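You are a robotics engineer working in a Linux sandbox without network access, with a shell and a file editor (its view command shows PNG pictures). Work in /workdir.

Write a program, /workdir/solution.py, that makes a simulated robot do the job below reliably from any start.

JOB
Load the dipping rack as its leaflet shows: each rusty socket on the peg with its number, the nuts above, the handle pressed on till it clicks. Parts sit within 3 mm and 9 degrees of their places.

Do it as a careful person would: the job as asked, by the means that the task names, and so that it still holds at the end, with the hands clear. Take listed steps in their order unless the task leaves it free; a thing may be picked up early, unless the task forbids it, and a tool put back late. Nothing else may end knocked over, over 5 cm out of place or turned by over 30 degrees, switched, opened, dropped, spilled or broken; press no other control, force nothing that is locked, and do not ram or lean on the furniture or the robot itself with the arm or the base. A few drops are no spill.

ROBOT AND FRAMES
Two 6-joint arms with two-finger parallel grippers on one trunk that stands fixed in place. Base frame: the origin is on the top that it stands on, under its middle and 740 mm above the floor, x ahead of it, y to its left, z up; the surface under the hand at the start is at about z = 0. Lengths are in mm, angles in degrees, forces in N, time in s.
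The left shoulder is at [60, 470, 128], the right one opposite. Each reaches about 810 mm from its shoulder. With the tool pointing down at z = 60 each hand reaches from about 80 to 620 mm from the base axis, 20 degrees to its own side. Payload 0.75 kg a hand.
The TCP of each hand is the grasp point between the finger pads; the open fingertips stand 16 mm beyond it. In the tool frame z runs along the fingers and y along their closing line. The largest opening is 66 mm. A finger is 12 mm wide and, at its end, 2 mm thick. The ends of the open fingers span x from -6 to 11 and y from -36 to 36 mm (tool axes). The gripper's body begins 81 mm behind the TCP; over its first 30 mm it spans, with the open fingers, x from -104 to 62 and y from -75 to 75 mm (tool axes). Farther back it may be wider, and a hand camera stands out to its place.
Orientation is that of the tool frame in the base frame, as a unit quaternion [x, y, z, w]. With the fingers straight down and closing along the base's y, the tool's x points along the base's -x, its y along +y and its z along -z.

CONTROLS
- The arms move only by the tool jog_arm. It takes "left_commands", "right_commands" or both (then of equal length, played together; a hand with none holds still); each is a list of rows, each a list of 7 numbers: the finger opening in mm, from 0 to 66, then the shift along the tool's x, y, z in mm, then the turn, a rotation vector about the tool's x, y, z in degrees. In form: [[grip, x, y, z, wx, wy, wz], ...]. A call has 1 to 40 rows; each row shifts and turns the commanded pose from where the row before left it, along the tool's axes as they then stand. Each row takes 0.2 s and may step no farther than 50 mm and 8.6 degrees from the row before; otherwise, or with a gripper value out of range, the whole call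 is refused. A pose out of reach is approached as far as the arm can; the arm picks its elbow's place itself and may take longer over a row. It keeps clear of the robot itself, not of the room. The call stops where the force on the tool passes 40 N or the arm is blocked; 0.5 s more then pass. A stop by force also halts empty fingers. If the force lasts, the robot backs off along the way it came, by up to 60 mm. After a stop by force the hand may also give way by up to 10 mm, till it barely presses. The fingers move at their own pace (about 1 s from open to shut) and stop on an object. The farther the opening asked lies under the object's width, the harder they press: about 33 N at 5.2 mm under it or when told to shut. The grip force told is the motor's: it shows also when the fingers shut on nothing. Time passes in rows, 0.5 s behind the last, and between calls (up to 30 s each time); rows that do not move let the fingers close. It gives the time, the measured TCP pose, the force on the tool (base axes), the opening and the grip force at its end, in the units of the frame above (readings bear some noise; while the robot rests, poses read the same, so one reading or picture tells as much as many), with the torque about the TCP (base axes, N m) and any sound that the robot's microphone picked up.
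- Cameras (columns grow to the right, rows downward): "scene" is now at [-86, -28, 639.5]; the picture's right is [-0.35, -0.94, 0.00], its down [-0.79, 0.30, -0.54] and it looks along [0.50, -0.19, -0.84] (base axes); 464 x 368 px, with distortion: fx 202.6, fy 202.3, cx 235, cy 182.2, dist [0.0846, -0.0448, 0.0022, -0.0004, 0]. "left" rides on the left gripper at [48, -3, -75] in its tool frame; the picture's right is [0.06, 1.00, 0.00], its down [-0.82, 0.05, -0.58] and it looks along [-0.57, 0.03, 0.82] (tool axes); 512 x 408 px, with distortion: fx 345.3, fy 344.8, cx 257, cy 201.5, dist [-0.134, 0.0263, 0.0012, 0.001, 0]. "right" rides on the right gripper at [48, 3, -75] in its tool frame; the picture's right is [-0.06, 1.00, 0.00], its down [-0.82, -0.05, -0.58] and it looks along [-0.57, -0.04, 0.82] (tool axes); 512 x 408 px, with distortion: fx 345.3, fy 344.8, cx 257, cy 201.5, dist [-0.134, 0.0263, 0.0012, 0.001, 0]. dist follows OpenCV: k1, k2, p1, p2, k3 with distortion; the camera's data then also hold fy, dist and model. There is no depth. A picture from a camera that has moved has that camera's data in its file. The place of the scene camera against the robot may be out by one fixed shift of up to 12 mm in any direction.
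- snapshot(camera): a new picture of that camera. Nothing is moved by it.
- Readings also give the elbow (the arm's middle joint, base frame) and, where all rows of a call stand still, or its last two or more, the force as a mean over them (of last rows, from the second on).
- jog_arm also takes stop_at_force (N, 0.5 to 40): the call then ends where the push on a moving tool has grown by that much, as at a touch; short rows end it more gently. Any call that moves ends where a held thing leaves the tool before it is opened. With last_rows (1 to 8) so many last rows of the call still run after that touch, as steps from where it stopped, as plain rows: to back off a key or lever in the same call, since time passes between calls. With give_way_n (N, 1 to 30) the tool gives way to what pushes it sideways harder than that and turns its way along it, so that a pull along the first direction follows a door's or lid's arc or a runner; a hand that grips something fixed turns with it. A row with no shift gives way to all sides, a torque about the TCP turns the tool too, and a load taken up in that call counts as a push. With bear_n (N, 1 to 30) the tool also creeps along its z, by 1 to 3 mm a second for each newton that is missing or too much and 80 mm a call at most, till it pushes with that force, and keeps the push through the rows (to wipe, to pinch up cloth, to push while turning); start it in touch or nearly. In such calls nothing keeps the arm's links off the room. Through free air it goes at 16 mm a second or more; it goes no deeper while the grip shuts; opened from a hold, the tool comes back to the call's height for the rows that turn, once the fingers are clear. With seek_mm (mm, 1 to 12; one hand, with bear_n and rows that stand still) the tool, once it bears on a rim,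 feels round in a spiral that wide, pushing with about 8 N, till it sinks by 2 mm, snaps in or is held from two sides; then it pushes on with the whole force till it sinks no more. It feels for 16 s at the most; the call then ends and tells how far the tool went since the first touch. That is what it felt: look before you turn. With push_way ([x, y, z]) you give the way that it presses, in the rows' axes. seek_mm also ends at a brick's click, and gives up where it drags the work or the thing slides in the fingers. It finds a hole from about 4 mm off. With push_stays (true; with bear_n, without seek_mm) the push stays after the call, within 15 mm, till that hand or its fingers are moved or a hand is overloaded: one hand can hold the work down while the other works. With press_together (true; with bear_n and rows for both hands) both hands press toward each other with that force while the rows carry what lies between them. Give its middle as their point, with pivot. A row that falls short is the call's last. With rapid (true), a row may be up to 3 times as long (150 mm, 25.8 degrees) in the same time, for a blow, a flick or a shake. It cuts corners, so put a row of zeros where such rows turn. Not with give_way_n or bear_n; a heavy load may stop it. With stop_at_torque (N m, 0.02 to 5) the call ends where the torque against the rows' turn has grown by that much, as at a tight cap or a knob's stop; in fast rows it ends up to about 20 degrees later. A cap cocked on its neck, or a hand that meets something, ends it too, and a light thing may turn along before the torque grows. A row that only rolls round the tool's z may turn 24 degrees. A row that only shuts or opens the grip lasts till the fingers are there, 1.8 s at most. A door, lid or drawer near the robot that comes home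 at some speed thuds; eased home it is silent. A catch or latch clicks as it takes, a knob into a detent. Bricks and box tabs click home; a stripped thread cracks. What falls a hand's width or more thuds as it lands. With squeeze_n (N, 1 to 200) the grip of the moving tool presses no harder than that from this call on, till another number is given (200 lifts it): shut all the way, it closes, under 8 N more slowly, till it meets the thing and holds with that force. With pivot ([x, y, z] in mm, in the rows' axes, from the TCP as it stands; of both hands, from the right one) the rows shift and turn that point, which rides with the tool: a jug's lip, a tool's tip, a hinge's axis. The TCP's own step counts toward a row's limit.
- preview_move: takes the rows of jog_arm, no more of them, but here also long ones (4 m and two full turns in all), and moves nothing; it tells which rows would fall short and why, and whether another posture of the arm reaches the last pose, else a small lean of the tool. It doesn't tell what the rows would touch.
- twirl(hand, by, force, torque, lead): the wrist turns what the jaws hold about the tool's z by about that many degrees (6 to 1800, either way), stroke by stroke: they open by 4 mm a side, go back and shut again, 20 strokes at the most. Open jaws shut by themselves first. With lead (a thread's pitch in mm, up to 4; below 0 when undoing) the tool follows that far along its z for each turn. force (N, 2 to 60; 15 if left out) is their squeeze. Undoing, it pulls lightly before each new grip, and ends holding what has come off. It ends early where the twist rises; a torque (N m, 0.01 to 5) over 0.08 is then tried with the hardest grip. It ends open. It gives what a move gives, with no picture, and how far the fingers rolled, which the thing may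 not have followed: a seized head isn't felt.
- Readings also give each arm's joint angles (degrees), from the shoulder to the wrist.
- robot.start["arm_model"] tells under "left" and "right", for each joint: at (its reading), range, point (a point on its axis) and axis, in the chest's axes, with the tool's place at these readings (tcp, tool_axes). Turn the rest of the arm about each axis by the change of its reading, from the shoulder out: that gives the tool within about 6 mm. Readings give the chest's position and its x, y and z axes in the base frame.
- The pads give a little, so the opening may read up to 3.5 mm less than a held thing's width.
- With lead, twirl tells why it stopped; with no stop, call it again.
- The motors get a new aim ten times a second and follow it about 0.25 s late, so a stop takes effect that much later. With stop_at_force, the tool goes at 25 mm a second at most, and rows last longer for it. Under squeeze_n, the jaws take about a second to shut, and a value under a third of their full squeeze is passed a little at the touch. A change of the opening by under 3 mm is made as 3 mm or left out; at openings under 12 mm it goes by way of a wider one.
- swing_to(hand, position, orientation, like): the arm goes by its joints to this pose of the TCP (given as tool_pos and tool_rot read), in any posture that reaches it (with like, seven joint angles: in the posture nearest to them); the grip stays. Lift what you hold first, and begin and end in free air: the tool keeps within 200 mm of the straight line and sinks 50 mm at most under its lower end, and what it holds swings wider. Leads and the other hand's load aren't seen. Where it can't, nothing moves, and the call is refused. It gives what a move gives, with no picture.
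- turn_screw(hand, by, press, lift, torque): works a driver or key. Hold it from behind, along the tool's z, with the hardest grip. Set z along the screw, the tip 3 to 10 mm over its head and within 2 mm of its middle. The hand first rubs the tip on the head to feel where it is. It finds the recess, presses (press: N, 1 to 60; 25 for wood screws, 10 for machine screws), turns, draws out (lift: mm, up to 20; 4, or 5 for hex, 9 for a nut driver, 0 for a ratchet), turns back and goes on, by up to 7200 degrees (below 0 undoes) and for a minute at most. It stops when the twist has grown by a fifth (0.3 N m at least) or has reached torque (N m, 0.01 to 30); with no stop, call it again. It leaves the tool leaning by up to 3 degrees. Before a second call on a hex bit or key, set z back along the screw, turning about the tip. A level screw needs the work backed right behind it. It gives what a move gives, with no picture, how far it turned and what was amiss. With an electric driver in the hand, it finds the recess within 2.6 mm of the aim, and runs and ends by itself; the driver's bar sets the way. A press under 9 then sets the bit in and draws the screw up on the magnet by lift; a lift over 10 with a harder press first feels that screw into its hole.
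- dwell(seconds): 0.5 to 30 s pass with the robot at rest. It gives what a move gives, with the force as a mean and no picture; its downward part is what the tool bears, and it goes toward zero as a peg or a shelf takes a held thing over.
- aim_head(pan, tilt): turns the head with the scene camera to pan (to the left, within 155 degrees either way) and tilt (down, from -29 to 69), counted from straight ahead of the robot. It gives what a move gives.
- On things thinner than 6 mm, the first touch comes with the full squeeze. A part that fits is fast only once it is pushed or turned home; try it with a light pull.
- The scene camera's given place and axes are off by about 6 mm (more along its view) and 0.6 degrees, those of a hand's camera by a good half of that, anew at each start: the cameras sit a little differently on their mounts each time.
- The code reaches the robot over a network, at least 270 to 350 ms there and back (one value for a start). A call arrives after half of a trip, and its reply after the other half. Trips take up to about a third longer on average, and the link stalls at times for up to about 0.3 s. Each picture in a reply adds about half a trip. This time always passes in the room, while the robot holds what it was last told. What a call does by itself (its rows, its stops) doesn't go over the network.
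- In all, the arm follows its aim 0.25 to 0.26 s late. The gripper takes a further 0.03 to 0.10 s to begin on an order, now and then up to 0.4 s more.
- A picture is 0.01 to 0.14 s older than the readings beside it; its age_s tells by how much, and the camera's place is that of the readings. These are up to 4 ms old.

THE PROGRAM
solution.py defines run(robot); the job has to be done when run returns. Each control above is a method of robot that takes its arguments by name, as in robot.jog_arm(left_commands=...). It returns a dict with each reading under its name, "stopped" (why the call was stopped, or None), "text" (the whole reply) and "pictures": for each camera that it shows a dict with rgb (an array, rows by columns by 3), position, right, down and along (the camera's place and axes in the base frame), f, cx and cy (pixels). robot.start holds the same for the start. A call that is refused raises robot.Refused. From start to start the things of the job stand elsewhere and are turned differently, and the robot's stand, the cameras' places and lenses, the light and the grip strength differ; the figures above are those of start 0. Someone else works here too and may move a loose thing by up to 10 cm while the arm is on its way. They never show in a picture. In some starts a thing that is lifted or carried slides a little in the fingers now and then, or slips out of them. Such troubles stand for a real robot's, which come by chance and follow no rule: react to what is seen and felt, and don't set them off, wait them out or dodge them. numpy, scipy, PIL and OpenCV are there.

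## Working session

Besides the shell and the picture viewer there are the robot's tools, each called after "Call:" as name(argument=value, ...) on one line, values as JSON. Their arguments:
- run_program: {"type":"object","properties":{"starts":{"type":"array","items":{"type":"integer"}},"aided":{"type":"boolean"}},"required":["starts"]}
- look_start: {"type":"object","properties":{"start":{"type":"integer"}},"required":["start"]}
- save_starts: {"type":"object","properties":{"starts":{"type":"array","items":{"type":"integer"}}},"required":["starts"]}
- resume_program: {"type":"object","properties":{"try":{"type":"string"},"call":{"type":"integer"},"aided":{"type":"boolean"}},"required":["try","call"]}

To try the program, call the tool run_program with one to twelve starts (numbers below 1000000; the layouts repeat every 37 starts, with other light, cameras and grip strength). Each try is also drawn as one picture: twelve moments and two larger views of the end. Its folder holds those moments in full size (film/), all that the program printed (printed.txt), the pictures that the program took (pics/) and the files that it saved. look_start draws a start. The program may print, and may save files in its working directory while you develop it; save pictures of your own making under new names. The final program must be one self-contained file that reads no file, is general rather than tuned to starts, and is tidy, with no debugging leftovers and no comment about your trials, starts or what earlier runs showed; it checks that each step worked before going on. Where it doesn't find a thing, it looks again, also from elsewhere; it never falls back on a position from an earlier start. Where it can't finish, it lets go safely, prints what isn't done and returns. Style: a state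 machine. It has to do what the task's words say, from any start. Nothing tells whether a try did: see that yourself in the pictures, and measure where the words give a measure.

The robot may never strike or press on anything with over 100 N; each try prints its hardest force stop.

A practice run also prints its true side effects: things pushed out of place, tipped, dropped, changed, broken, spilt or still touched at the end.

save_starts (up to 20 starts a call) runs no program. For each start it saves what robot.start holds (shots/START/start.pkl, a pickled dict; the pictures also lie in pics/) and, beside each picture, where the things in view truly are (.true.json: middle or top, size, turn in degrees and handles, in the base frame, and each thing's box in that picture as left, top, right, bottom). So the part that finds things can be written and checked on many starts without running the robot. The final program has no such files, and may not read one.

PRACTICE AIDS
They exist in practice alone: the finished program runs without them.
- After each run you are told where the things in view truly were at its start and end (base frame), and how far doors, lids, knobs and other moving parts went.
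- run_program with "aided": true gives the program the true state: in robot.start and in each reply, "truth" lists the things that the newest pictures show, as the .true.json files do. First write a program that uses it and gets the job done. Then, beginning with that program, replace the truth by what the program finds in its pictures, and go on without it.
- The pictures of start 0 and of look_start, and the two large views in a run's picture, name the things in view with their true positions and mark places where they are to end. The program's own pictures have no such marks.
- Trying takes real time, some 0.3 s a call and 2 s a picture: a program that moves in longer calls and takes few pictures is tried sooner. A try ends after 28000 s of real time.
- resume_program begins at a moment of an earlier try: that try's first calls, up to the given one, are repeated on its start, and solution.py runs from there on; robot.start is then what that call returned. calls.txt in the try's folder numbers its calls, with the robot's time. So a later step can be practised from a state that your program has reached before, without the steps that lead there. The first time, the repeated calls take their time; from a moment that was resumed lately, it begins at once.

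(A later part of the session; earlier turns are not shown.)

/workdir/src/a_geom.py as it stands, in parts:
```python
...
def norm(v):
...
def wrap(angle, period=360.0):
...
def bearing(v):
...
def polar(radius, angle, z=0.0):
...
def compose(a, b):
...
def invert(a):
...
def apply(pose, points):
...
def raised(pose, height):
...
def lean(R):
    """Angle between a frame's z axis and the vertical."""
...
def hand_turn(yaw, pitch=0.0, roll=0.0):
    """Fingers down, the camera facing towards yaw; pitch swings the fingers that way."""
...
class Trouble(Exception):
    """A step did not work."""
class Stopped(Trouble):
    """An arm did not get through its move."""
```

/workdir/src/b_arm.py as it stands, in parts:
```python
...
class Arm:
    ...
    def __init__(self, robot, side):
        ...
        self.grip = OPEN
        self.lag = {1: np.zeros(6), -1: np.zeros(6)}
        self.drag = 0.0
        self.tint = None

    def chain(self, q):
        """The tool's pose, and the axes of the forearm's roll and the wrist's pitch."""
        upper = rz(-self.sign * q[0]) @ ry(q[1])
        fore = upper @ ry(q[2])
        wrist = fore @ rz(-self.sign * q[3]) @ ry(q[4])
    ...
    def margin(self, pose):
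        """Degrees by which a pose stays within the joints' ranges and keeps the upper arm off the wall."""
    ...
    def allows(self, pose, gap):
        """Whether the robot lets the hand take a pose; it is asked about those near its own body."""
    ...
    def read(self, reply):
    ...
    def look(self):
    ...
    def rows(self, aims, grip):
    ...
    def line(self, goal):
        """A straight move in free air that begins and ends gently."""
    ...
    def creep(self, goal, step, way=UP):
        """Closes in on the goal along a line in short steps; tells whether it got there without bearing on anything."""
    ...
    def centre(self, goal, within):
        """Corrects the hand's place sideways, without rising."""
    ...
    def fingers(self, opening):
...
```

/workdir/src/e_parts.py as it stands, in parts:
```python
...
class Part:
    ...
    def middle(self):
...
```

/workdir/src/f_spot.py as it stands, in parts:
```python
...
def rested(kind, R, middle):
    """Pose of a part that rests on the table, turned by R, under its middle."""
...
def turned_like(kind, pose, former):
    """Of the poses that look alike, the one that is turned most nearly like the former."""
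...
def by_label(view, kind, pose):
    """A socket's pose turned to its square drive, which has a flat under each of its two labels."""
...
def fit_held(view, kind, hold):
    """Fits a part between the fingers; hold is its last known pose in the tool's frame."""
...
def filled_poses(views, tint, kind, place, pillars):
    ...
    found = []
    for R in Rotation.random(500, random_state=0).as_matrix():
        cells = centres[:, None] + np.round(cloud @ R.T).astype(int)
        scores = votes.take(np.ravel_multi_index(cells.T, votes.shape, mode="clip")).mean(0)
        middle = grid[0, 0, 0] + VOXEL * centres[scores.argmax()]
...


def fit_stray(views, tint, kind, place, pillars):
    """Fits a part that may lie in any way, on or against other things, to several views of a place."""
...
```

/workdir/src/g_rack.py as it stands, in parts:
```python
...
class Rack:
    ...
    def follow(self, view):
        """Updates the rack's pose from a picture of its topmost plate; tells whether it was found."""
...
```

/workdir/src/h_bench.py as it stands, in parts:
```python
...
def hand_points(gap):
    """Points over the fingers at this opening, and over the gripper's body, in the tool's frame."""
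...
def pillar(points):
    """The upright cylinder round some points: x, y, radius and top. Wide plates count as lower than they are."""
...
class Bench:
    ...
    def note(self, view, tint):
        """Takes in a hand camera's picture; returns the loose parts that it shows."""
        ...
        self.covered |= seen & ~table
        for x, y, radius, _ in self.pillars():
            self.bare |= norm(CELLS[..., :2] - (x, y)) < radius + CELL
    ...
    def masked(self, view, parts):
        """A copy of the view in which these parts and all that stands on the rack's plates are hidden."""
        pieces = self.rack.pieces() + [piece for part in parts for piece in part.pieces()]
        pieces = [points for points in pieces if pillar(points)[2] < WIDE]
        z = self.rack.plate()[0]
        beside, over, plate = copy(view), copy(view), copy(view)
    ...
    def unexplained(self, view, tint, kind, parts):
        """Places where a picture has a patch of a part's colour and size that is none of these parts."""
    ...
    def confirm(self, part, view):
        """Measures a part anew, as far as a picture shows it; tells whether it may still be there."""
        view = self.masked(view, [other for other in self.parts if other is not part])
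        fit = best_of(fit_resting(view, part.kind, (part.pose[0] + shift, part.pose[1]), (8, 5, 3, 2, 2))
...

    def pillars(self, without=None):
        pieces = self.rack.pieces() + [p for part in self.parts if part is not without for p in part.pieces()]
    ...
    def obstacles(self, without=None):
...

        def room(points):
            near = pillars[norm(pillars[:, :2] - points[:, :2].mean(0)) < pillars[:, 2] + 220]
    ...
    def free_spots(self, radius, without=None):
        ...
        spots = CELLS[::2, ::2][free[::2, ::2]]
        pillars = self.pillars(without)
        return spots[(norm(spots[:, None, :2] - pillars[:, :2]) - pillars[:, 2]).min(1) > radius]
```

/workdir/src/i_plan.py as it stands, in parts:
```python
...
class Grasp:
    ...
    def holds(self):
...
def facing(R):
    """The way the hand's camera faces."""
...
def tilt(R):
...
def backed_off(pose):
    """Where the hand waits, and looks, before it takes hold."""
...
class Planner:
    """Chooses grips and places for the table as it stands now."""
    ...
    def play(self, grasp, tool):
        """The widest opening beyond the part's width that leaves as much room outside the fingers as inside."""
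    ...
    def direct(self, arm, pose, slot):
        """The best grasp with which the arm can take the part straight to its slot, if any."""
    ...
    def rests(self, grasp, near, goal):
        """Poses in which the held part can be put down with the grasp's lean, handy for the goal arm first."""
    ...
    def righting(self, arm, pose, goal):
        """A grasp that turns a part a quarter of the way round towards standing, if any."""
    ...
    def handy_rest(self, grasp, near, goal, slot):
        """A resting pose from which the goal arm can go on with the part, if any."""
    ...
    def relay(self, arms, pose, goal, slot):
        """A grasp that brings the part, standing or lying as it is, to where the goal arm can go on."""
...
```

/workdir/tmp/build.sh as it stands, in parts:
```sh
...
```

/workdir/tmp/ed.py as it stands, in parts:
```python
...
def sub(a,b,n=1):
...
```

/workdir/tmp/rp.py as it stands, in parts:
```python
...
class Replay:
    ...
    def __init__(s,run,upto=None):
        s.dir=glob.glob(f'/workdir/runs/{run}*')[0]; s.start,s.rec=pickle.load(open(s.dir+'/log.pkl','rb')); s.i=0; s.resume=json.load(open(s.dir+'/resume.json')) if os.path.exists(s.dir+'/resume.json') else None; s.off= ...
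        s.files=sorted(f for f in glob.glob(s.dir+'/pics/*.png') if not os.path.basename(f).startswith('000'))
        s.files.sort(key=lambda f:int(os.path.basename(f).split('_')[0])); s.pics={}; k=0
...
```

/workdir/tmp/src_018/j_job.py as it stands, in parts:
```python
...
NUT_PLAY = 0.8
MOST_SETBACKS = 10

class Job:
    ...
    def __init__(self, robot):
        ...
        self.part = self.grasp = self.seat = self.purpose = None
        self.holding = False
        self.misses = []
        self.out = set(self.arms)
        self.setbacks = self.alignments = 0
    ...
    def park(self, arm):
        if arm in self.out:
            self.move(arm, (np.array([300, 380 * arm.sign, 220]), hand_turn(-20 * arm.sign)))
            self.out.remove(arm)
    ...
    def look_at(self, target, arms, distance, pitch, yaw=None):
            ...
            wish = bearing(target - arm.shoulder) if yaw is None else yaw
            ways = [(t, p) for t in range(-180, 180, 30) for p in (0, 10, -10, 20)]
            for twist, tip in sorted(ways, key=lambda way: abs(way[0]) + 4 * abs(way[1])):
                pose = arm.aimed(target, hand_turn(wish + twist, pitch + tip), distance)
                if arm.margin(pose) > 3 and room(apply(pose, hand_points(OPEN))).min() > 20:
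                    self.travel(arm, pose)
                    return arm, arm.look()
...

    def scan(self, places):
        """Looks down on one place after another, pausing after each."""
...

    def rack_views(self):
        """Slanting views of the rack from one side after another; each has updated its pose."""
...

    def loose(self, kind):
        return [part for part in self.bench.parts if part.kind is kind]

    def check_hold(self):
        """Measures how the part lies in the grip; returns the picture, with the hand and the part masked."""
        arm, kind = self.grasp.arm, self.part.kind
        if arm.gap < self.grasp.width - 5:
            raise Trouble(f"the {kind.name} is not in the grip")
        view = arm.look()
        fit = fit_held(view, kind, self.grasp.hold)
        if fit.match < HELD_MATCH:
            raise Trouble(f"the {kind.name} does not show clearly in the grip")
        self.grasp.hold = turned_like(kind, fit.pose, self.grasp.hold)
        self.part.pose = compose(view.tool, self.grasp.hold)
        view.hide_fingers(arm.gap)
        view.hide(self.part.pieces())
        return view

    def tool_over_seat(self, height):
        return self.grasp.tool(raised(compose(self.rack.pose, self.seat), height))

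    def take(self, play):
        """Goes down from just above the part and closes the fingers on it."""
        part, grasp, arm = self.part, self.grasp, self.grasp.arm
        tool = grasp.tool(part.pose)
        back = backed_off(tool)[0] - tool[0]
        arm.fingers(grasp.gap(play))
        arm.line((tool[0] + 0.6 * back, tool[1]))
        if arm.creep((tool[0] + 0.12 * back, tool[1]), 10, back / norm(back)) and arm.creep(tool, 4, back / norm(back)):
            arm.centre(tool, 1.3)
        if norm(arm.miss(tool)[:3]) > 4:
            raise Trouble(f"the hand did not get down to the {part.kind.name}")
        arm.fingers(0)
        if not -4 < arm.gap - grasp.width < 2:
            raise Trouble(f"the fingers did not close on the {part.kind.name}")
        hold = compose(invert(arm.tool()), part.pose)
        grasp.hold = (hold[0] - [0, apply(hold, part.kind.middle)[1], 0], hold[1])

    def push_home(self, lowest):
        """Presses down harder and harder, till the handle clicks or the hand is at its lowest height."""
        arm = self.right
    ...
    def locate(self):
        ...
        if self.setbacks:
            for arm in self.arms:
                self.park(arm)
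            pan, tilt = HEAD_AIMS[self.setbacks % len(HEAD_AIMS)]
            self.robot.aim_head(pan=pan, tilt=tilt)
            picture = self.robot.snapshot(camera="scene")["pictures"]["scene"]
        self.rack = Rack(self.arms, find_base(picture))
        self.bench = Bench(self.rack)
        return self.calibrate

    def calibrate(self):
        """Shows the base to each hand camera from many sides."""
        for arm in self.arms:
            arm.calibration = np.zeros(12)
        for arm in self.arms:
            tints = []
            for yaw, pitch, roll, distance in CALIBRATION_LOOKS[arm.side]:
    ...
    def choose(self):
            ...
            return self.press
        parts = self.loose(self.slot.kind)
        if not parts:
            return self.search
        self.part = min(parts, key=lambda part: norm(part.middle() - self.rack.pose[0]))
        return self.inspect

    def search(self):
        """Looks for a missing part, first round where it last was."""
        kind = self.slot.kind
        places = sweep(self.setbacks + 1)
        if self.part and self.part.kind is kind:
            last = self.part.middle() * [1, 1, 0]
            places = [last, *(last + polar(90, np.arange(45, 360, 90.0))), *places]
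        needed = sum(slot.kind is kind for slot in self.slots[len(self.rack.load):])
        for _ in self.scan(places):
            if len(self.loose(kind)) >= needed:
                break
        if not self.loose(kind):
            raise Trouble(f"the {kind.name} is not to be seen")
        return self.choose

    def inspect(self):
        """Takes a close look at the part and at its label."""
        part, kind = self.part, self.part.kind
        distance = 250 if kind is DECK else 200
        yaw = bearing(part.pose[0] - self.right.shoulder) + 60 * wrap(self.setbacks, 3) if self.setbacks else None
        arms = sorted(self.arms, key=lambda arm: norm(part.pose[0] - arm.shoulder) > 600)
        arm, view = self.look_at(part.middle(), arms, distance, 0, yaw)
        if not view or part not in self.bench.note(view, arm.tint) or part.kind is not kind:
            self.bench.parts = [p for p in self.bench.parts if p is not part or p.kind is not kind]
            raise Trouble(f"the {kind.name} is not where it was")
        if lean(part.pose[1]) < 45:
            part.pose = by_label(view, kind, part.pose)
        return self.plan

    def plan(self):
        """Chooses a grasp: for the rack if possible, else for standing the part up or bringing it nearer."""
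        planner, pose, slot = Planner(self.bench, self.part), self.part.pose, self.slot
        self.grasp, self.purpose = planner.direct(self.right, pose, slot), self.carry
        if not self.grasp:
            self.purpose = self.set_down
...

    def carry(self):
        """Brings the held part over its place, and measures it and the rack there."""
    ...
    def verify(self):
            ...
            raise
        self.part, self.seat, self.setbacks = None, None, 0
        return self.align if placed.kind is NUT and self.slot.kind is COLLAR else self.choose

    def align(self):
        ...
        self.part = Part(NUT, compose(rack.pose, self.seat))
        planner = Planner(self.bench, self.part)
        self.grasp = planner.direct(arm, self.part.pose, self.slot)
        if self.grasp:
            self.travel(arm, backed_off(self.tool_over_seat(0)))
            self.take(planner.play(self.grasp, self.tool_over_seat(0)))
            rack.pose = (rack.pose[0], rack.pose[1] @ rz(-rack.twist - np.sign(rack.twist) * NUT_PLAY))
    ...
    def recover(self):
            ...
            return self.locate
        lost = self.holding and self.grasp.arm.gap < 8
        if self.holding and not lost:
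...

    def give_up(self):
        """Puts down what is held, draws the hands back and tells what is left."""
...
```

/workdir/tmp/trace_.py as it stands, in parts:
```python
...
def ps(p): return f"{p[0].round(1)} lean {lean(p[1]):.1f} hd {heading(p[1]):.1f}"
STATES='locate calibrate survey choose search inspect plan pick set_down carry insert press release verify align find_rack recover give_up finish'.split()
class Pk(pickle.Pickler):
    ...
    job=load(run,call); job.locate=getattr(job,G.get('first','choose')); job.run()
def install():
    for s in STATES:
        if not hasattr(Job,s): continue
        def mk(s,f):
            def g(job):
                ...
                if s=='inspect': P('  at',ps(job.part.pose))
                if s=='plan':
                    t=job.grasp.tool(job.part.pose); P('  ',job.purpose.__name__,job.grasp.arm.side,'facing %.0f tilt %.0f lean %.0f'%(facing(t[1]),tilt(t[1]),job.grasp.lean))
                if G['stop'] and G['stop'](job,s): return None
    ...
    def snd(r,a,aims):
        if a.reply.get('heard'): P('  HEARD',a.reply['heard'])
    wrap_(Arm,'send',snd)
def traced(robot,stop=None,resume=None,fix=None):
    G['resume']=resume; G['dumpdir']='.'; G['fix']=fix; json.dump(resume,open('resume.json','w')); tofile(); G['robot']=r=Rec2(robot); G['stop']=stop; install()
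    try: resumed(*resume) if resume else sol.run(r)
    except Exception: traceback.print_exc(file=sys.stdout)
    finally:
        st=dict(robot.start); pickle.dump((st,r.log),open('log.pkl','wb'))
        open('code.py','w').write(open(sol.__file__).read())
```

```bash
cd /workdir/tmp; cat > ed2.py <<'E'
from ed import *
sub('''    for R in Rotation.random(500, random_state=0).as_matrix():
''','''    for R in Rotation.random(500, random_state=0).as_matrix():
        R = R @ rx(180) if kind.reversible and R[2, 2] < 0 else R
''')
sub("MOST_SETBACKS = 10","MOST_SETBACKS = 14")
sub("        self.holding = False\n        self.misses = []\n","        self.holding = self.searched = False\n        self.misses = []\n")
sub("for p in (0, 10, -10, 20)]","for p in (0, 10, -10, 20, -20, -30)]")
sub('''                if arm.margin(pose) > 3 and room(apply(pose, hand_points(OPEN))).min() > 20:
''','''                if arm.margin(pose) > 3 and room(apply(pose, self.body(arm))).min() > 20 and arm.allows(pose, OPEN):
''')
sub("(np.array([300, 380 * arm.sign, 220]), hand_turn(-20 * arm.sign))","(np.array([350, 380 * arm.sign, 210]), hand_turn(-20 * arm.sign))")
between('''    def scan(self, places):''','''    def rack_views(''','''    def by_reach(self, place):
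        return sorted(self.arms, key=lambda arm: norm(place - arm.shoulder) > 600)

    def scan(self, places):
        """Looks down on one place after another; yields the arm and its view."""
        for place in places:
            nearer = min(self.arms, key=lambda arm: norm(place - arm.shoulder))
            arm, view = self.look_at(place, [nearer], 290, -28, 0)
            if view:
                self.bench.note(view, arm.tint)
                yield arm, view

''')
between('''    def loose(self, kind):''','''    def tool_over_seat(''','''    def loose(self, kind):
        return [part for part in self.bench.parts if part.kind is kind]

    def missing(self, kind):
        return sum(slot.kind is kind for slot in self.slots[len(self.rack.load):]) - len(self.loose(kind))

    def trusted(self):
        """The loose parts of which no more have been seen than there are."""
        return [part for part in self.bench.parts if self.missing(part.kind) >= 0]

    def stray_at(self, place, kind):
        """Looks at a place from four sides for a part that has fallen on or against something."""
        arm, views = self.by_reach(place)[0], []
        for yaw in bearing(place - arm.shoulder) + np.array([-135, -45, 45, 135]):
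            view = self.look_at(place, [arm], 220, -10, yaw)[1]
            if view:
                views.append(view)
                if norm(place - self.rack.pose[0]) < BASE_RADIUS + 40:
                    self.rack.follow(view)
        known = self.trusted()
        views = [self.bench.masked(view, known) for view in views]
        fit = fit_stray(views, arm.tint, kind, place, self.bench.pillars(known)) if len(views) > 1 else None
        return Part(kind, fit.pose) if fit and fit.match > STRAY_MATCH else None

    def check_hold(self):
        """Measures how the part lies in the grip; returns the picture, with the hand and the part masked."""
        arm, kind = self.grasp.arm, self.part.kind
        if not self.grasp.holds():
            raise Trouble(f"the {kind.name} is not in the grip")
        view = arm.look()
        fit = fit_held(view, kind, self.grasp.hold)
        if fit.match > HELD_MATCH:
            self.grasp.hold = turned_like(kind, fit.pose, self.grasp.hold)
        elif self.purpose == self.carry:
            raise Trouble(f"the {kind.name} does not show clearly in the grip")
        self.part.pose = compose(view.tool, self.grasp.hold)
        view.hide_fingers(arm.gap)
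        view.hide(self.part.pieces())
        return view

''')
between('''    def take(self, play):''','''        hold = compose(invert(arm.tool()), part.pose)''','''    def take(self):
        """Goes down from just above the part and closes the fingers on it."""
        part, grasp, arm = self.part, self.grasp, self.grasp.arm
        tool = grasp.tool(part.pose)
        back = backed_off(tool)[0] - tool[0]
        arm.fingers(grasp.gap(Planner(self.bench, part).play(grasp, tool)))
        arm.line((tool[0] + 0.6 * back, tool[1]))
        if arm.creep((tool[0] + 0.12 * back, tool[1]), 10, back / norm(back)) and arm.creep(tool, 4, back / norm(back)):
            arm.centre(tool, 1.3)
        miss = arm.miss(tool)
        if norm(miss[:2]) > 4 or not -10 < miss[2] < 4:
            raise Trouble(f"the hand did not get down to the {part.kind.name}")
        arm.fingers(0)
        if not grasp.holds() or arm.gap > grasp.width + 2.5:
            raise Trouble(f"the fingers did not close on the {part.kind.name}")
''')
sub("self.take(planner.play(self.grasp, self.tool_over_seat(0)))","self.take()")
sub('''        planner = Planner(self.bench, self.part)
        self.grasp = planner.direct(arm, self.part.pose, self.slot)
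''','''        self.grasp = Planner(self.bench, self.part).direct(arm, self.part.pose, self.slot)
''')
between('''        parts = self.loose(self.slot.kind)
        if not parts:''','''    def carry(self):''','''        parts = self.loose(self.slot.kind)
        if not parts or self.missing(self.slot.kind) > 0 and not self.searched:
            return self.search
        self.part = min(parts, key=lambda part: norm(part.middle() - self.rack.pose[0]))
        return self.inspect

    def search(self):
        """Looks for a missing part: round where it last was, on the rack and all over the table."""
        kind, bench = self.slot.kind, self.bench
        places, visited = [self.rack.pose[0], *sweep(self.setbacks + 1)], []
        if self.part and self.part.kind is kind:
            last = self.part.middle() * [1, 1, 0]
            places = [last, *(last + polar(90, np.arange(45, 360, 90.0))), *places]
        for arm, view in self.scan(places):
            if self.missing(kind) <= 0:
                return self.choose
            for place in bench.unexplained(view, arm.tint, kind, self.trusted()):
                if any(norm(place - other) < 30 for other in visited):
                    continue
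                visited.append(place)
                stray = self.stray_at(place, kind)
                if stray:
                    self.part = stray
                    bench.parts = [part for part in bench.parts if norm(part.middle() - stray.middle()) > 12] + [stray]
                    return self.plan_shift
        self.searched = True
        raise Trouble(f"the {kind.name} is not to be seen")

    def inspect(self):
        """Takes a close look at the part: at its label if it stands, at one end if it lies."""
        part, kind = self.part, self.part.kind
        arms = self.by_reach(part.pose[0])
        yaw = bearing(part.pose[0] - arms[0].shoulder) + 60 * wrap(self.setbacks, 3)
        if kind.number and abs(part.pose[1][2, 2]) < 0.5:
            yaw += wrap(bearing(part.pose[1][:, 2]) - yaw, 180)
        arm, view = self.look_at(part.middle(), arms, 250 if kind is DECK else 200, 0, yaw)
        part.distance = np.inf
        if not view or part not in self.bench.note(view, arm.tint) or part.kind is not kind:
            self.bench.parts = [p for p in self.bench.parts if p is not part or p.kind is not kind]
            raise Trouble(f"the {kind.name} is not where it was")
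        if lean(part.pose[1]) < 45:
            part.pose = by_label(view, kind, part.pose)
        return self.plan

    def plan(self):
        """Chooses a grasp that takes the part straight to the rack, if there is one."""
        self.grasp = Planner(self.bench, self.part).direct(self.right, self.part.pose, self.slot)
        self.purpose = self.carry
        return self.pick if self.grasp else self.plan_shift

    def plan_shift(self):
        """Chooses a grasp for standing the part up or for bringing it to a better place."""
        planner, pose = Planner(self.bench, self.part), self.part.pose
        self.grasp = planner.righting(self.right, pose, self.right) if lean(pose[1]) > 45 else None
        self.grasp = self.grasp or planner.relay(self.arms, pose, self.right, self.slot)
        self.purpose = self.set_down
        if not self.grasp:
            raise Trouble(f"the {self.part.kind.name} cannot be taken where it is")
        return self.pick

    def pick(self):
        """Looks once more from just above, takes the part and lifts it."""
        part, grasp, arm = self.part, self.grasp, self.grasp.arm
        self.bench.tried.append(grasp.tool(part.pose))
        self.travel(arm, backed_off(grasp.tool(part.pose)))
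        if not self.bench.confirm(part, arm.look()):
            raise Trouble(f"the {part.kind.name} is not where it was")
        self.take()
        self.bench.parts.remove(part)
        self.holding, self.misses = True, []
        self.rise(arm)
        self.check_hold()
        return self.purpose

    def set_down(self):
        """Puts the held part on a free spot of the table from which the right arm can go on."""
        part, grasp, arm = self.part, self.grasp, self.grasp.arm
        planner, near = Planner(self.bench, part), arm.tool()[0]
        self.seat, self.purpose = None, self.set_down
        for grasp.lean in (grasp.lean, 0, 90, 180):
            pose = planner.handy_rest(grasp, near, self.right, self.slot) or next(planner.rests(grasp, near, arm), None)
            if pose:
                break
        else:
            raise Trouble(f"there is no room to put the {part.kind.name} down")
        self.travel(arm, raised(grasp.tool(pose), LIFT))
        self.check_hold()
        tool = grasp.tool(pose)
        arm.line(raised(tool, 18))
        if arm.creep(raised(tool, 4), 7):
            arm.creep(raised(tool, -2), 2.5)
        if arm.miss(tool)[2] > 4 + self.setbacks:
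            raise Trouble(f"the {part.kind.name} did not get down to the table")
        part.pose = rested(part.kind, pose[1], apply(pose, part.kind.middle))
        self.bench.parts.append(part)
        self.let_go(PLAY, backed_off(arm.tool()))
        return self.inspect

''')
sub("        self.part, self.seat, self.setbacks = None, None, 0\n","        self.part, self.seat, self.setbacks, self.searched, self.bench.tried = None, None, 0, False, []\n")
between('''        lost = self.holding and self.grasp.arm.gap < 8''','''    def give_up(''','''        for arm in self.arms:
            arm.forget_lag()
        if self.holding and self.grasp.holds():
            self.rise(self.grasp.arm)
            return self.set_down
        if self.holding:
            self.holding, self.part.pose = False, compose(self.grasp.arm.tool(), self.grasp.hold)
        for arm in self.out:
            if arm.grip < OPEN:
                arm.fingers(max(arm.grip, arm.gap + SEAT_PLAY))
            self.rise(arm)
            arm.fingers(OPEN)
        return self.verify if self.seat else self.choose

''')
sub('''        self.lag = {1: np.zeros(6), -1: np.zeros(6)}
        self.drag = 0.0
        self.tint = None
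''','''        self.drag = 0.0
        self.tint = None
        self.forget_lag()

    def forget_lag(self):
        self.lag = {1: np.zeros(6), -1: np.zeros(6)}
''')
between('''    def pillars(self, without=None):''','''        def room(points):''','''    def pieces(self, parts):
        return self.rack.pieces() + [piece for part in parts for piece in part.pieces()]

    def others(self, part):
        return [other for other in self.parts if other is not part]

    def pillars(self, parts):
        return np.array([pillar(points) for points in self.pieces(parts)])

    def obstacles(self, without=None):
        """A function that tells how far some points stay from each obstacle."""
        pillars, heaps = np.r_[self.pillars(self.others(without)), OWN_PILLARS], self.heaps

''')
sub("        pillars = self.pillars(without)\n","        pillars = self.pillars(self.others(without))\n")
sub("for x, y, radius, _ in self.pillars():","for x, y, radius, _ in self.pillars(self.parts):")
sub('''        pieces = self.rack.pieces() + [piece for part in parts for piece in part.pieces()]
        pieces = [points for points in pieces if pillar(points)[2] < WIDE]
''','''        pieces = [points for points in self.pieces(parts) if pillar(points)[2] < WIDE]
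''')
sub("view = self.masked(view, [other for other in self.parts if other is not part])","view = self.masked(view, self.others(part))")
E
python ed2.py; bash build.sh; python -c "import sol"; sed -i 's/ plan pick / plan plan_shift pick /' trace_.py; python - <<'E'
s=open('trace_.py').read()
s=s.replace("if s=='plan':","if s in('plan','plan_shift') and job.grasp:").replace("'facing %.0f tilt %.0f lean %.0f'%(facing(t[1]),tilt(t[1]),job.grasp.lean)","'facing %.0f tilt %.0f lean %.0f width %.1f'%(facing(t[1]),tilt(t[1]),job.grasp.lean,job.grasp.width)")
s=s.replace("""        if a.reply.get('heard'): P('  HEARD',a.reply['heard'])
""","""        if a.reply.get('heard'): P('  HEARD',a.reply['heard'])
        for k in a.reply:
            if 'leant' in k: P('  LEANT',k,a.q.round(1))
""")
s=s.replace("""    wrap_(Arm,'send',snd)
""","""    wrap_(Arm,'send',snd)
    wrap_(sol,'fit_stray',lambda r,v,t,k,p,*x:P('  STRAY',k.name,p.round(0),len(v),'m %.2f s %.2f'%(r.match,r.seen),r.pose and ps((apply(r.pose,k.middle),r.pose[1]))))
    wrap_(Bench,'confirm',lambda r,b,p,v:r or P('  not confirmed'))
    f2=sol.best_of
    def bo(fits):
        r=f2(fits)
        if sys._getframe(1).f_code.co_name=='confirm': P('  confirm m %.2f s %.2f'%(r.match,r.seen),'d',(r.pose[0]-sys._getframe(1).f_locals['part'].pose[0]).round(1))
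        return r
    sol.best_of=bo
""")
open('trace_.py','w').write(s)
E
cat v1.py | head -50
```

```text
from rp import *
D=[]
f=Arm.send
def send(a,aims):
    q0,a0=a.q.copy(),a.aim.copy(); f(a,aims); D.append((N(),a.side,len(aims),q0,a0,a.q.copy(),a.aim.copy(),a.force.copy(),a.tool()[0]))
Arm.send=send
j=replay('014',894)
pickle.dump(D,open('sends014.pkl','wb'))
```

```bash
cd /workdir/tmp; cat > y1.py <<'E'
from dev import *
from sol import *
import time
class R(Fake):
    def preview_move(s,**k): return {}
def mk(n):
    j=Job(R(n)); j.locate(); j.rack.rings=np.eye(6); j.slots=leaflet(j.rack.numbers()); j.bench.bare[:]=False
    j.bench.bare=(CELLS[...,0]>0)&(CELLS[...,0]<500)&(CELLS[...,1]>-600)&(CELLS[...,1]<250)&(norm(CELLS[...,:2]-[60,-470])>105)&(norm(CELLS[...,:2])>55)
    return j
if __name__=='__main__':
  for n in range(37):
    j=mk(n); out=[]
    for arm in j.arms:
        c=[]
        for yaw,pitch,roll,d in CALIBRATION_LOOKS[arm.side]:
            c.append(next((m for m in range(0,100,15) if arm.margin(arm.aimed(j.rack.pose[0],hand_turn(yaw,pitch+m/8,roll),d+m))>0),-1))
        out.append(c)
    if min(min(c) for c in out)<0 or n<3: print(n,j.rack.pose[0],out)
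  j=mk(0); L=[]
  j.travel=lambda arm,pose:L.append((arm.side[0],pose[0].round(),round(facing(pose[1])),round(tilt(pose[1])),round(180-lean(compose(pose,arm.mount)[1]))))
  for a in j.arms: a.look=lambda:1
  for p in sweep(0)+[np.array(v,float) for v in ((179,-465,7),(98,-340,7),(93,-17,13))]:
    L.clear(); nearer=min(j.arms,key=lambda arm:norm(p-arm.shoulder)); j.look_at(p,[nearer],290,-28,0); j.look_at(p,j.by_reach(p),200,0); print(p,*L)
  for a in j.arms: print(a.joints((np.array([350,380*a.sign,210]),hand_turn(-20*a.sign))))
  j.rack.load=[Part(s.kind,s.pose) for s in j.slots[:8]]
  for p in ((179,-465),(98,-340),(190,-509),(141,-341),(167,-334),(246,-429),(207,-347),(91,-280),(93,-17),(450,-450)):
    for yaw in (0,20,40):
        j.part=Part(NUT,(np.r_[p,0.],rz(yaw))); j.bench.parts=[j.part]; t=time.time()
        try:
            s=j.plan(); s=s if s==j.pick else s(); g=j.grasp; T=g.tool(j.part.pose)
            route(g.arm,backed_off(T),hand_points(66),j.bench.obstacles())
            print(p,j.purpose.__name__,g.arm.side,'fc %.0f tilt %.0f'%(wrap(facing(T[1])-bearing(T[0]-g.arm.shoulder)),tilt(T[1])),'q2 %.0f'%g.arm.joints(backed_off(T))[1],'%.1fs'%(time.time()-t),end=' | ')
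        except Trouble as e: print(p,e,end=' | ')
    print()
E
python y1.py
```

```text
0 [ 321. -102.   11.] [[0, 0, 0, 0, 0, 0, 0, 0, 0], [0, 0, 0, 0, 0, 0]]
1 [273. -96.  11.] [[0, 0, 0, 0, 0, 0, 0, 0, 0], [0, 0, 0, 0, 0, 0]]
2 [ 267. -159.   11.] [[0, 0, 0, 0, 0, -1, 0, 0, 0], [0, 0, 0, 0, 0, 30]]
4 [333. -96.  11.] [[0, 0, 0, -1, 0, 0, 0, 0, 0], [0, 0, 0, 0, 0, 0]]
5 [321. -93.  11.] [[0, 0, 0, -1, 0, 0, 0, 0, 0], [0, 0, 0, 0, 0, 0]]
6 [ 336. -198.   11.] [[0, -1, 0, 0, 0, 0, 0, 0, 0], [30, 0, 90, 0, 0, 75]]
8 [ 318. -207.   11.] [[0, -1, 0, 0, 0, 0, 0, 0, 0], [30, 0, 75, 0, 0, 90]]
9 [321. -93.  11.] [[0, 0, 0, -1, 0, 0, 0, 0, 0], [0, 0, 0, 0, 0, 0]]
11 [ 327. -201.   11.] [[0, -1, 0, 0, 0, 0, 0, 0, 0], [30, 0, 75, 0, 0, 75]]
12 [327. -93.  11.] [[0, 0, 0, -1, 0, 0, 0, 0, 0], [0, 0, 0, 0, 0, 0]]
14 [309. -87.  11.] [[0, 0, 0, -1, 0, 0, 0, 0, 0], [0, 0, 0, 0, 0, 0]]
16 [330. -87.  11.] [[0, 0, 0, -1, 0, 0, 0, 0, 0], [0, 0, 0, 0, 0, 0]]
26 [321. -90.  11.] [[0, 0, 0, -1, 0, 0, 0, 0, 0], [0, 0, 0, 0, 0, 0]]
29 [ 306. -186.   11.] [[0, -1, 0, 0, 0, 0, 0, 0, 0], [0, 0, 0, 0, 0, 60]]
31 [330. -93.  11.] [[0, 0, 0, -1, 0, 0, 0, 0, 0], [0, 0, 0, 0, 0, 0]]
33 [321. -93.  11.] [[0, 0, 0, -1, 0, 0, 0, 0, 0], [0, 0, 0, 0, 0, 0]]
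34 [330. -84.  11.] [[0, 0, 0, -1, 0, 0, 0, 0, 0], [0, 0, 0, 0, 0, 0]]
[170. 320.   0.] ('l', array([177., 314., 201.]), 0, 38, 4) ('l', array([159., 329., 111.]), -54, 30, 5)
[420. 320.   0.] ('l', array([392., 314., 200.]), 0, 28, 7) ('l', array([357., 343.,  89.]), -23, 0, 35)
[420. 200.   0.] ('l', array([392., 194., 200.]), 0, 28, 7) ('l', array([364., 238.,  89.]), -37, 0, 35)
[170. 200.   0.] ('l', array([142., 194., 200.]), 0, 28, 7) ('l', array([148., 246., 100.]), -68, 10, 25)
[170.  80.   0.] ('l', array([142.,  74., 200.]), 0, 28, 7) ('r', array([153.,  15.,  89.]), 79, 0, 35)
[420.  80.   0.] ('l', array([357.,  74., 192.]), 0, 18, 17) ('l', array([372., 127.,  89.]), -47, 0, 35)
[420. -40.   0.] ('r', array([325., -33., 177.]), 0, 8, 27) ('r', array([ 405., -105.,   89.]), 80, 0, 35)
[170. -40.   0.] ('r', array([142., -33., 199.]), 0, 28, 7) ('r', array([ 150., -104.,   89.]), 76, 0, 35)
[ 170. -160.    0.] ('r', array([ 142., -153.,  199.]), 0, 28, 7) ('r', array([ 144., -221.,   89.]), 70, 0, 35)
[ 420. -160.    0.] ('r', array([ 399., -139.,  199.]), -30, 28, 7) ('r', array([ 367., -200.,   89.]), 41, 0, 35)
[ 420. -280.    0.] ('r', array([ 392., -273.,  199.]), 0, 28, 7) ('r', array([ 359., -308.,   89.]), 28, 0, 35)
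[ 170. -280.    0.] ('r', array([ 142., -288.,  199.]), 30, 28, 7) ('r', array([ 150., -306.,  106.]), 60, 20, 15)
[ 170. -400.    0.] ('r', array([ 211., -393.,  196.]), 0, 48, 13) ('r', array([ 211., -330.,   76.]), -118, 10, 45)
[ 420. -400.    0.] ('r', array([ 392., -393.,  199.]), 0, 28, 7) ('r', array([ 354., -409.,   89.]), 11, 0, 35)
[ 420. -520.    0.] ('r', array([ 392., -513.,  199.]), 0, 28, 7) ('r', array([ 355., -507.,   89.]), -8, 0, 35)
[ 170. -520.    0.] ('r', array([ 211., -513.,  196.]), 0, 48, 13) ('r', array([ 248., -469.,   60.]), -145, 20, 55)
[ 179. -465.    7.] ('r', array([ 220., -458.,  203.]), 0, 48, 13) ('r', array([ 226., -385.,   67.]), -118, 20, 55)
[  98. -340.    7.] ('r', array([ 130., -313.,  203.]), 30, 48, 13) ('r', array([  83., -260.,   83.]), -76, 10, 45)
[ 93. -17.  13.] ('r', array([100., -10., 214.]), 0, 38, 4) ('r', array([ 83., -98.,  89.]), 86, 10, 45)
[ 17.23 -10.48 105.15   0.    85.29  -2.77]
[ 17.27 -10.47 105.14   0.    85.29  -2.73]
(179, -465) set_down right fc 26 tilt 36 q2 -4 0.2s | (179, -465) set_down right fc -12 tilt 36 q2 -3 0.2s | (179, -465) set_down right fc 7 tilt 36 q2 -3 0.2s | 
(98, -340) set_down right fc 15 tilt 36 q2 -0 0.2s | (98, -340) set_down right fc -22 tilt 36 q2 -1 0.2s | (98, -340) set_down right fc -4 tilt 36 q2 0 0.2s | 
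(190, -509) set_down right fc -12 tilt 36 q2 -0 0.2s | (190, -509) set_down right fc 6 tilt 36 q2 0 0.2s | (190, -509) set_down right fc 25 tilt 36 q2 -1 0.2s | 
(141, -341) set_down right fc -26 tilt 36 q2 1 0.2s | (141, -341) set_down right fc -8 tilt 24 q2 -8 0.2s | (141, -341) set_down right fc 12 tilt 24 q2 -8 0.2s | 
(167, -334) set_down right fc -21 tilt 24 q2 -5 0.2s | (167, -334) set_down right fc -2 tilt 24 q2 -5 0.2s | (167, -334) set_down right fc 17 tilt 24 q2 -5 0.2s | 
(246, -429) carry right fc 17 tilt 12 q2 -13 0.0s | (246, -429) carry right fc -22 tilt 12 q2 -13 0.1s | (246, -429) carry right fc -2 tilt 12 q2 -12 0.0s | 
(207, -347) carry right fc -10 tilt 12 q2 -12 0.1s | (207, -347) carry right fc 10 tilt 12 q2 -12 0.0s | (207, -347) carry right fc -29 tilt 12 q2 -13 0.1s | 
(91, -280) carry right fc 9 tilt 12 q2 -12 0.1s | (91, -280) carry right fc 28 tilt 12 q2 -13 0.1s | (91, -280) carry right fc -11 tilt 12 q2 -12 0.1s | 
(93, -17) carry right fc -115 tilt 12 q2 20 0.1s | (93, -17) carry right fc -95 tilt 12 q2 23 0.1s | (93, -17) carry right fc -75 tilt 12 q2 27 0.1s | 
(450, -450) carry right fc 27 tilt 0 q2 13 0.1s | (450, -450) carry right fc -13 tilt 0 q2 13 0.1s | (450, -450) carry right fc 7 tilt 0 q2 13 0.1s | 
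```

```bash
cd /workdir/tmp; python - <<'E'
s=open('trace_.py').read()
s=s.replace("def install():\n","""def inject():
    \"\"\"practice only: opens the fingers in mid-move; G['drops'] = slot -> rows after the grip\"\"\"
    orig=Arm.send
    def send(a,aims):
        job=G.get('job'); k=None
        if 'redrops' in G: k=G['redrops'].get(str(N()))
        elif job and job.holding and job.grasp.arm is a and a.grip==0 and G.get('drops',{}).get(len(job.rack.load)) is not None:
            n=len(job.rack.load); k=G['drops'][n]
            if k>=min(len(aims),38): G['drops'][n]-=min(len(aims),38); k=None
            else: G['drops'][n]=None
        if k is None: return orig(a,aims)
        G.setdefault('done',{})[N()]=k
        if 'redrops' not in G: json.dump(G['done'],open('drops.json','w'))
        batch=list(aims[:k+2]); batch+=[batch[-1]]*(k+3-len(batch)); rows=a.rows(batch,0)
        for r in list(rows.values())[0][k:]: r[0]=float(job.grasp.gap(14))
        a.read(a.robot.jog_arm(**rows)); a.aim=np.array(batch[-1]); h=a.reply.get('heard'); a.read(a.robot.jog_arm(**a.rows([a.aim]*2,0)))
        P('  DROP',job.part.kind.name,'at',apply(compose(a.tool(),job.grasp.hold),job.part.kind.middle).round(0),'rack',job.rack.pose[0].round(0),h)
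        raise Stopped('injected drop')
    Arm.send=send
def install():
    inject()
""")
s=s.replace("def traced(robot,stop=None,resume=None,fix=None):\n","def traced(robot,stop=None,resume=None,fix=None,drops=None):\n    G['drops']=drops or {}\n")
open('trace_.py','w').write(s)
s=open('rp.py').read()
s=s.replace("        s.files=sorted(","        G['redrops']=json.load(open(s.dir+'/drops.json')) if os.path.exists(s.dir+'/drops.json') else {}\n        s.files=sorted(")
open('rp.py','w').write(s)
E
cat > ../solution.py <<'E'
import sys; sys.path.insert(0,'/workdir/tmp')
from trace_ import *
def run(robot):
    n=startno(); rng=np.random.default_rng(n)
    first={16:0,17:0,18:1,19:2,20:3,21:5,22:8,23:8,24:10,12:14,14:14,15:13}.get(n,0)
    slots=[s for s in range(first,16) if s!=7 or n in (19,21)]
    slots=[s for i,s in enumerate(slots) if i<3 or s>=14 or rng.random()<.3]
    traced(robot,stop=lambda job,s:job.setbacks>6,drops={s:int(rng.integers(6,48)) for s in slots})
E
cat > sum.sh <<'E'
for d in /workdir/runs/$1_*; do echo "#### $(basename $d) $(tail -1 $d/out.txt | cut -c1-80)"; grep -E "Setback|Traceback|Error|Not done|-> carry|LEANT|DROP|STRAY|== (search|find_rack|plan_shift)" $d/out.txt | grep -v "injected" | cut -c1-${2:-110}; done
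E
```

```text
(no output)
```

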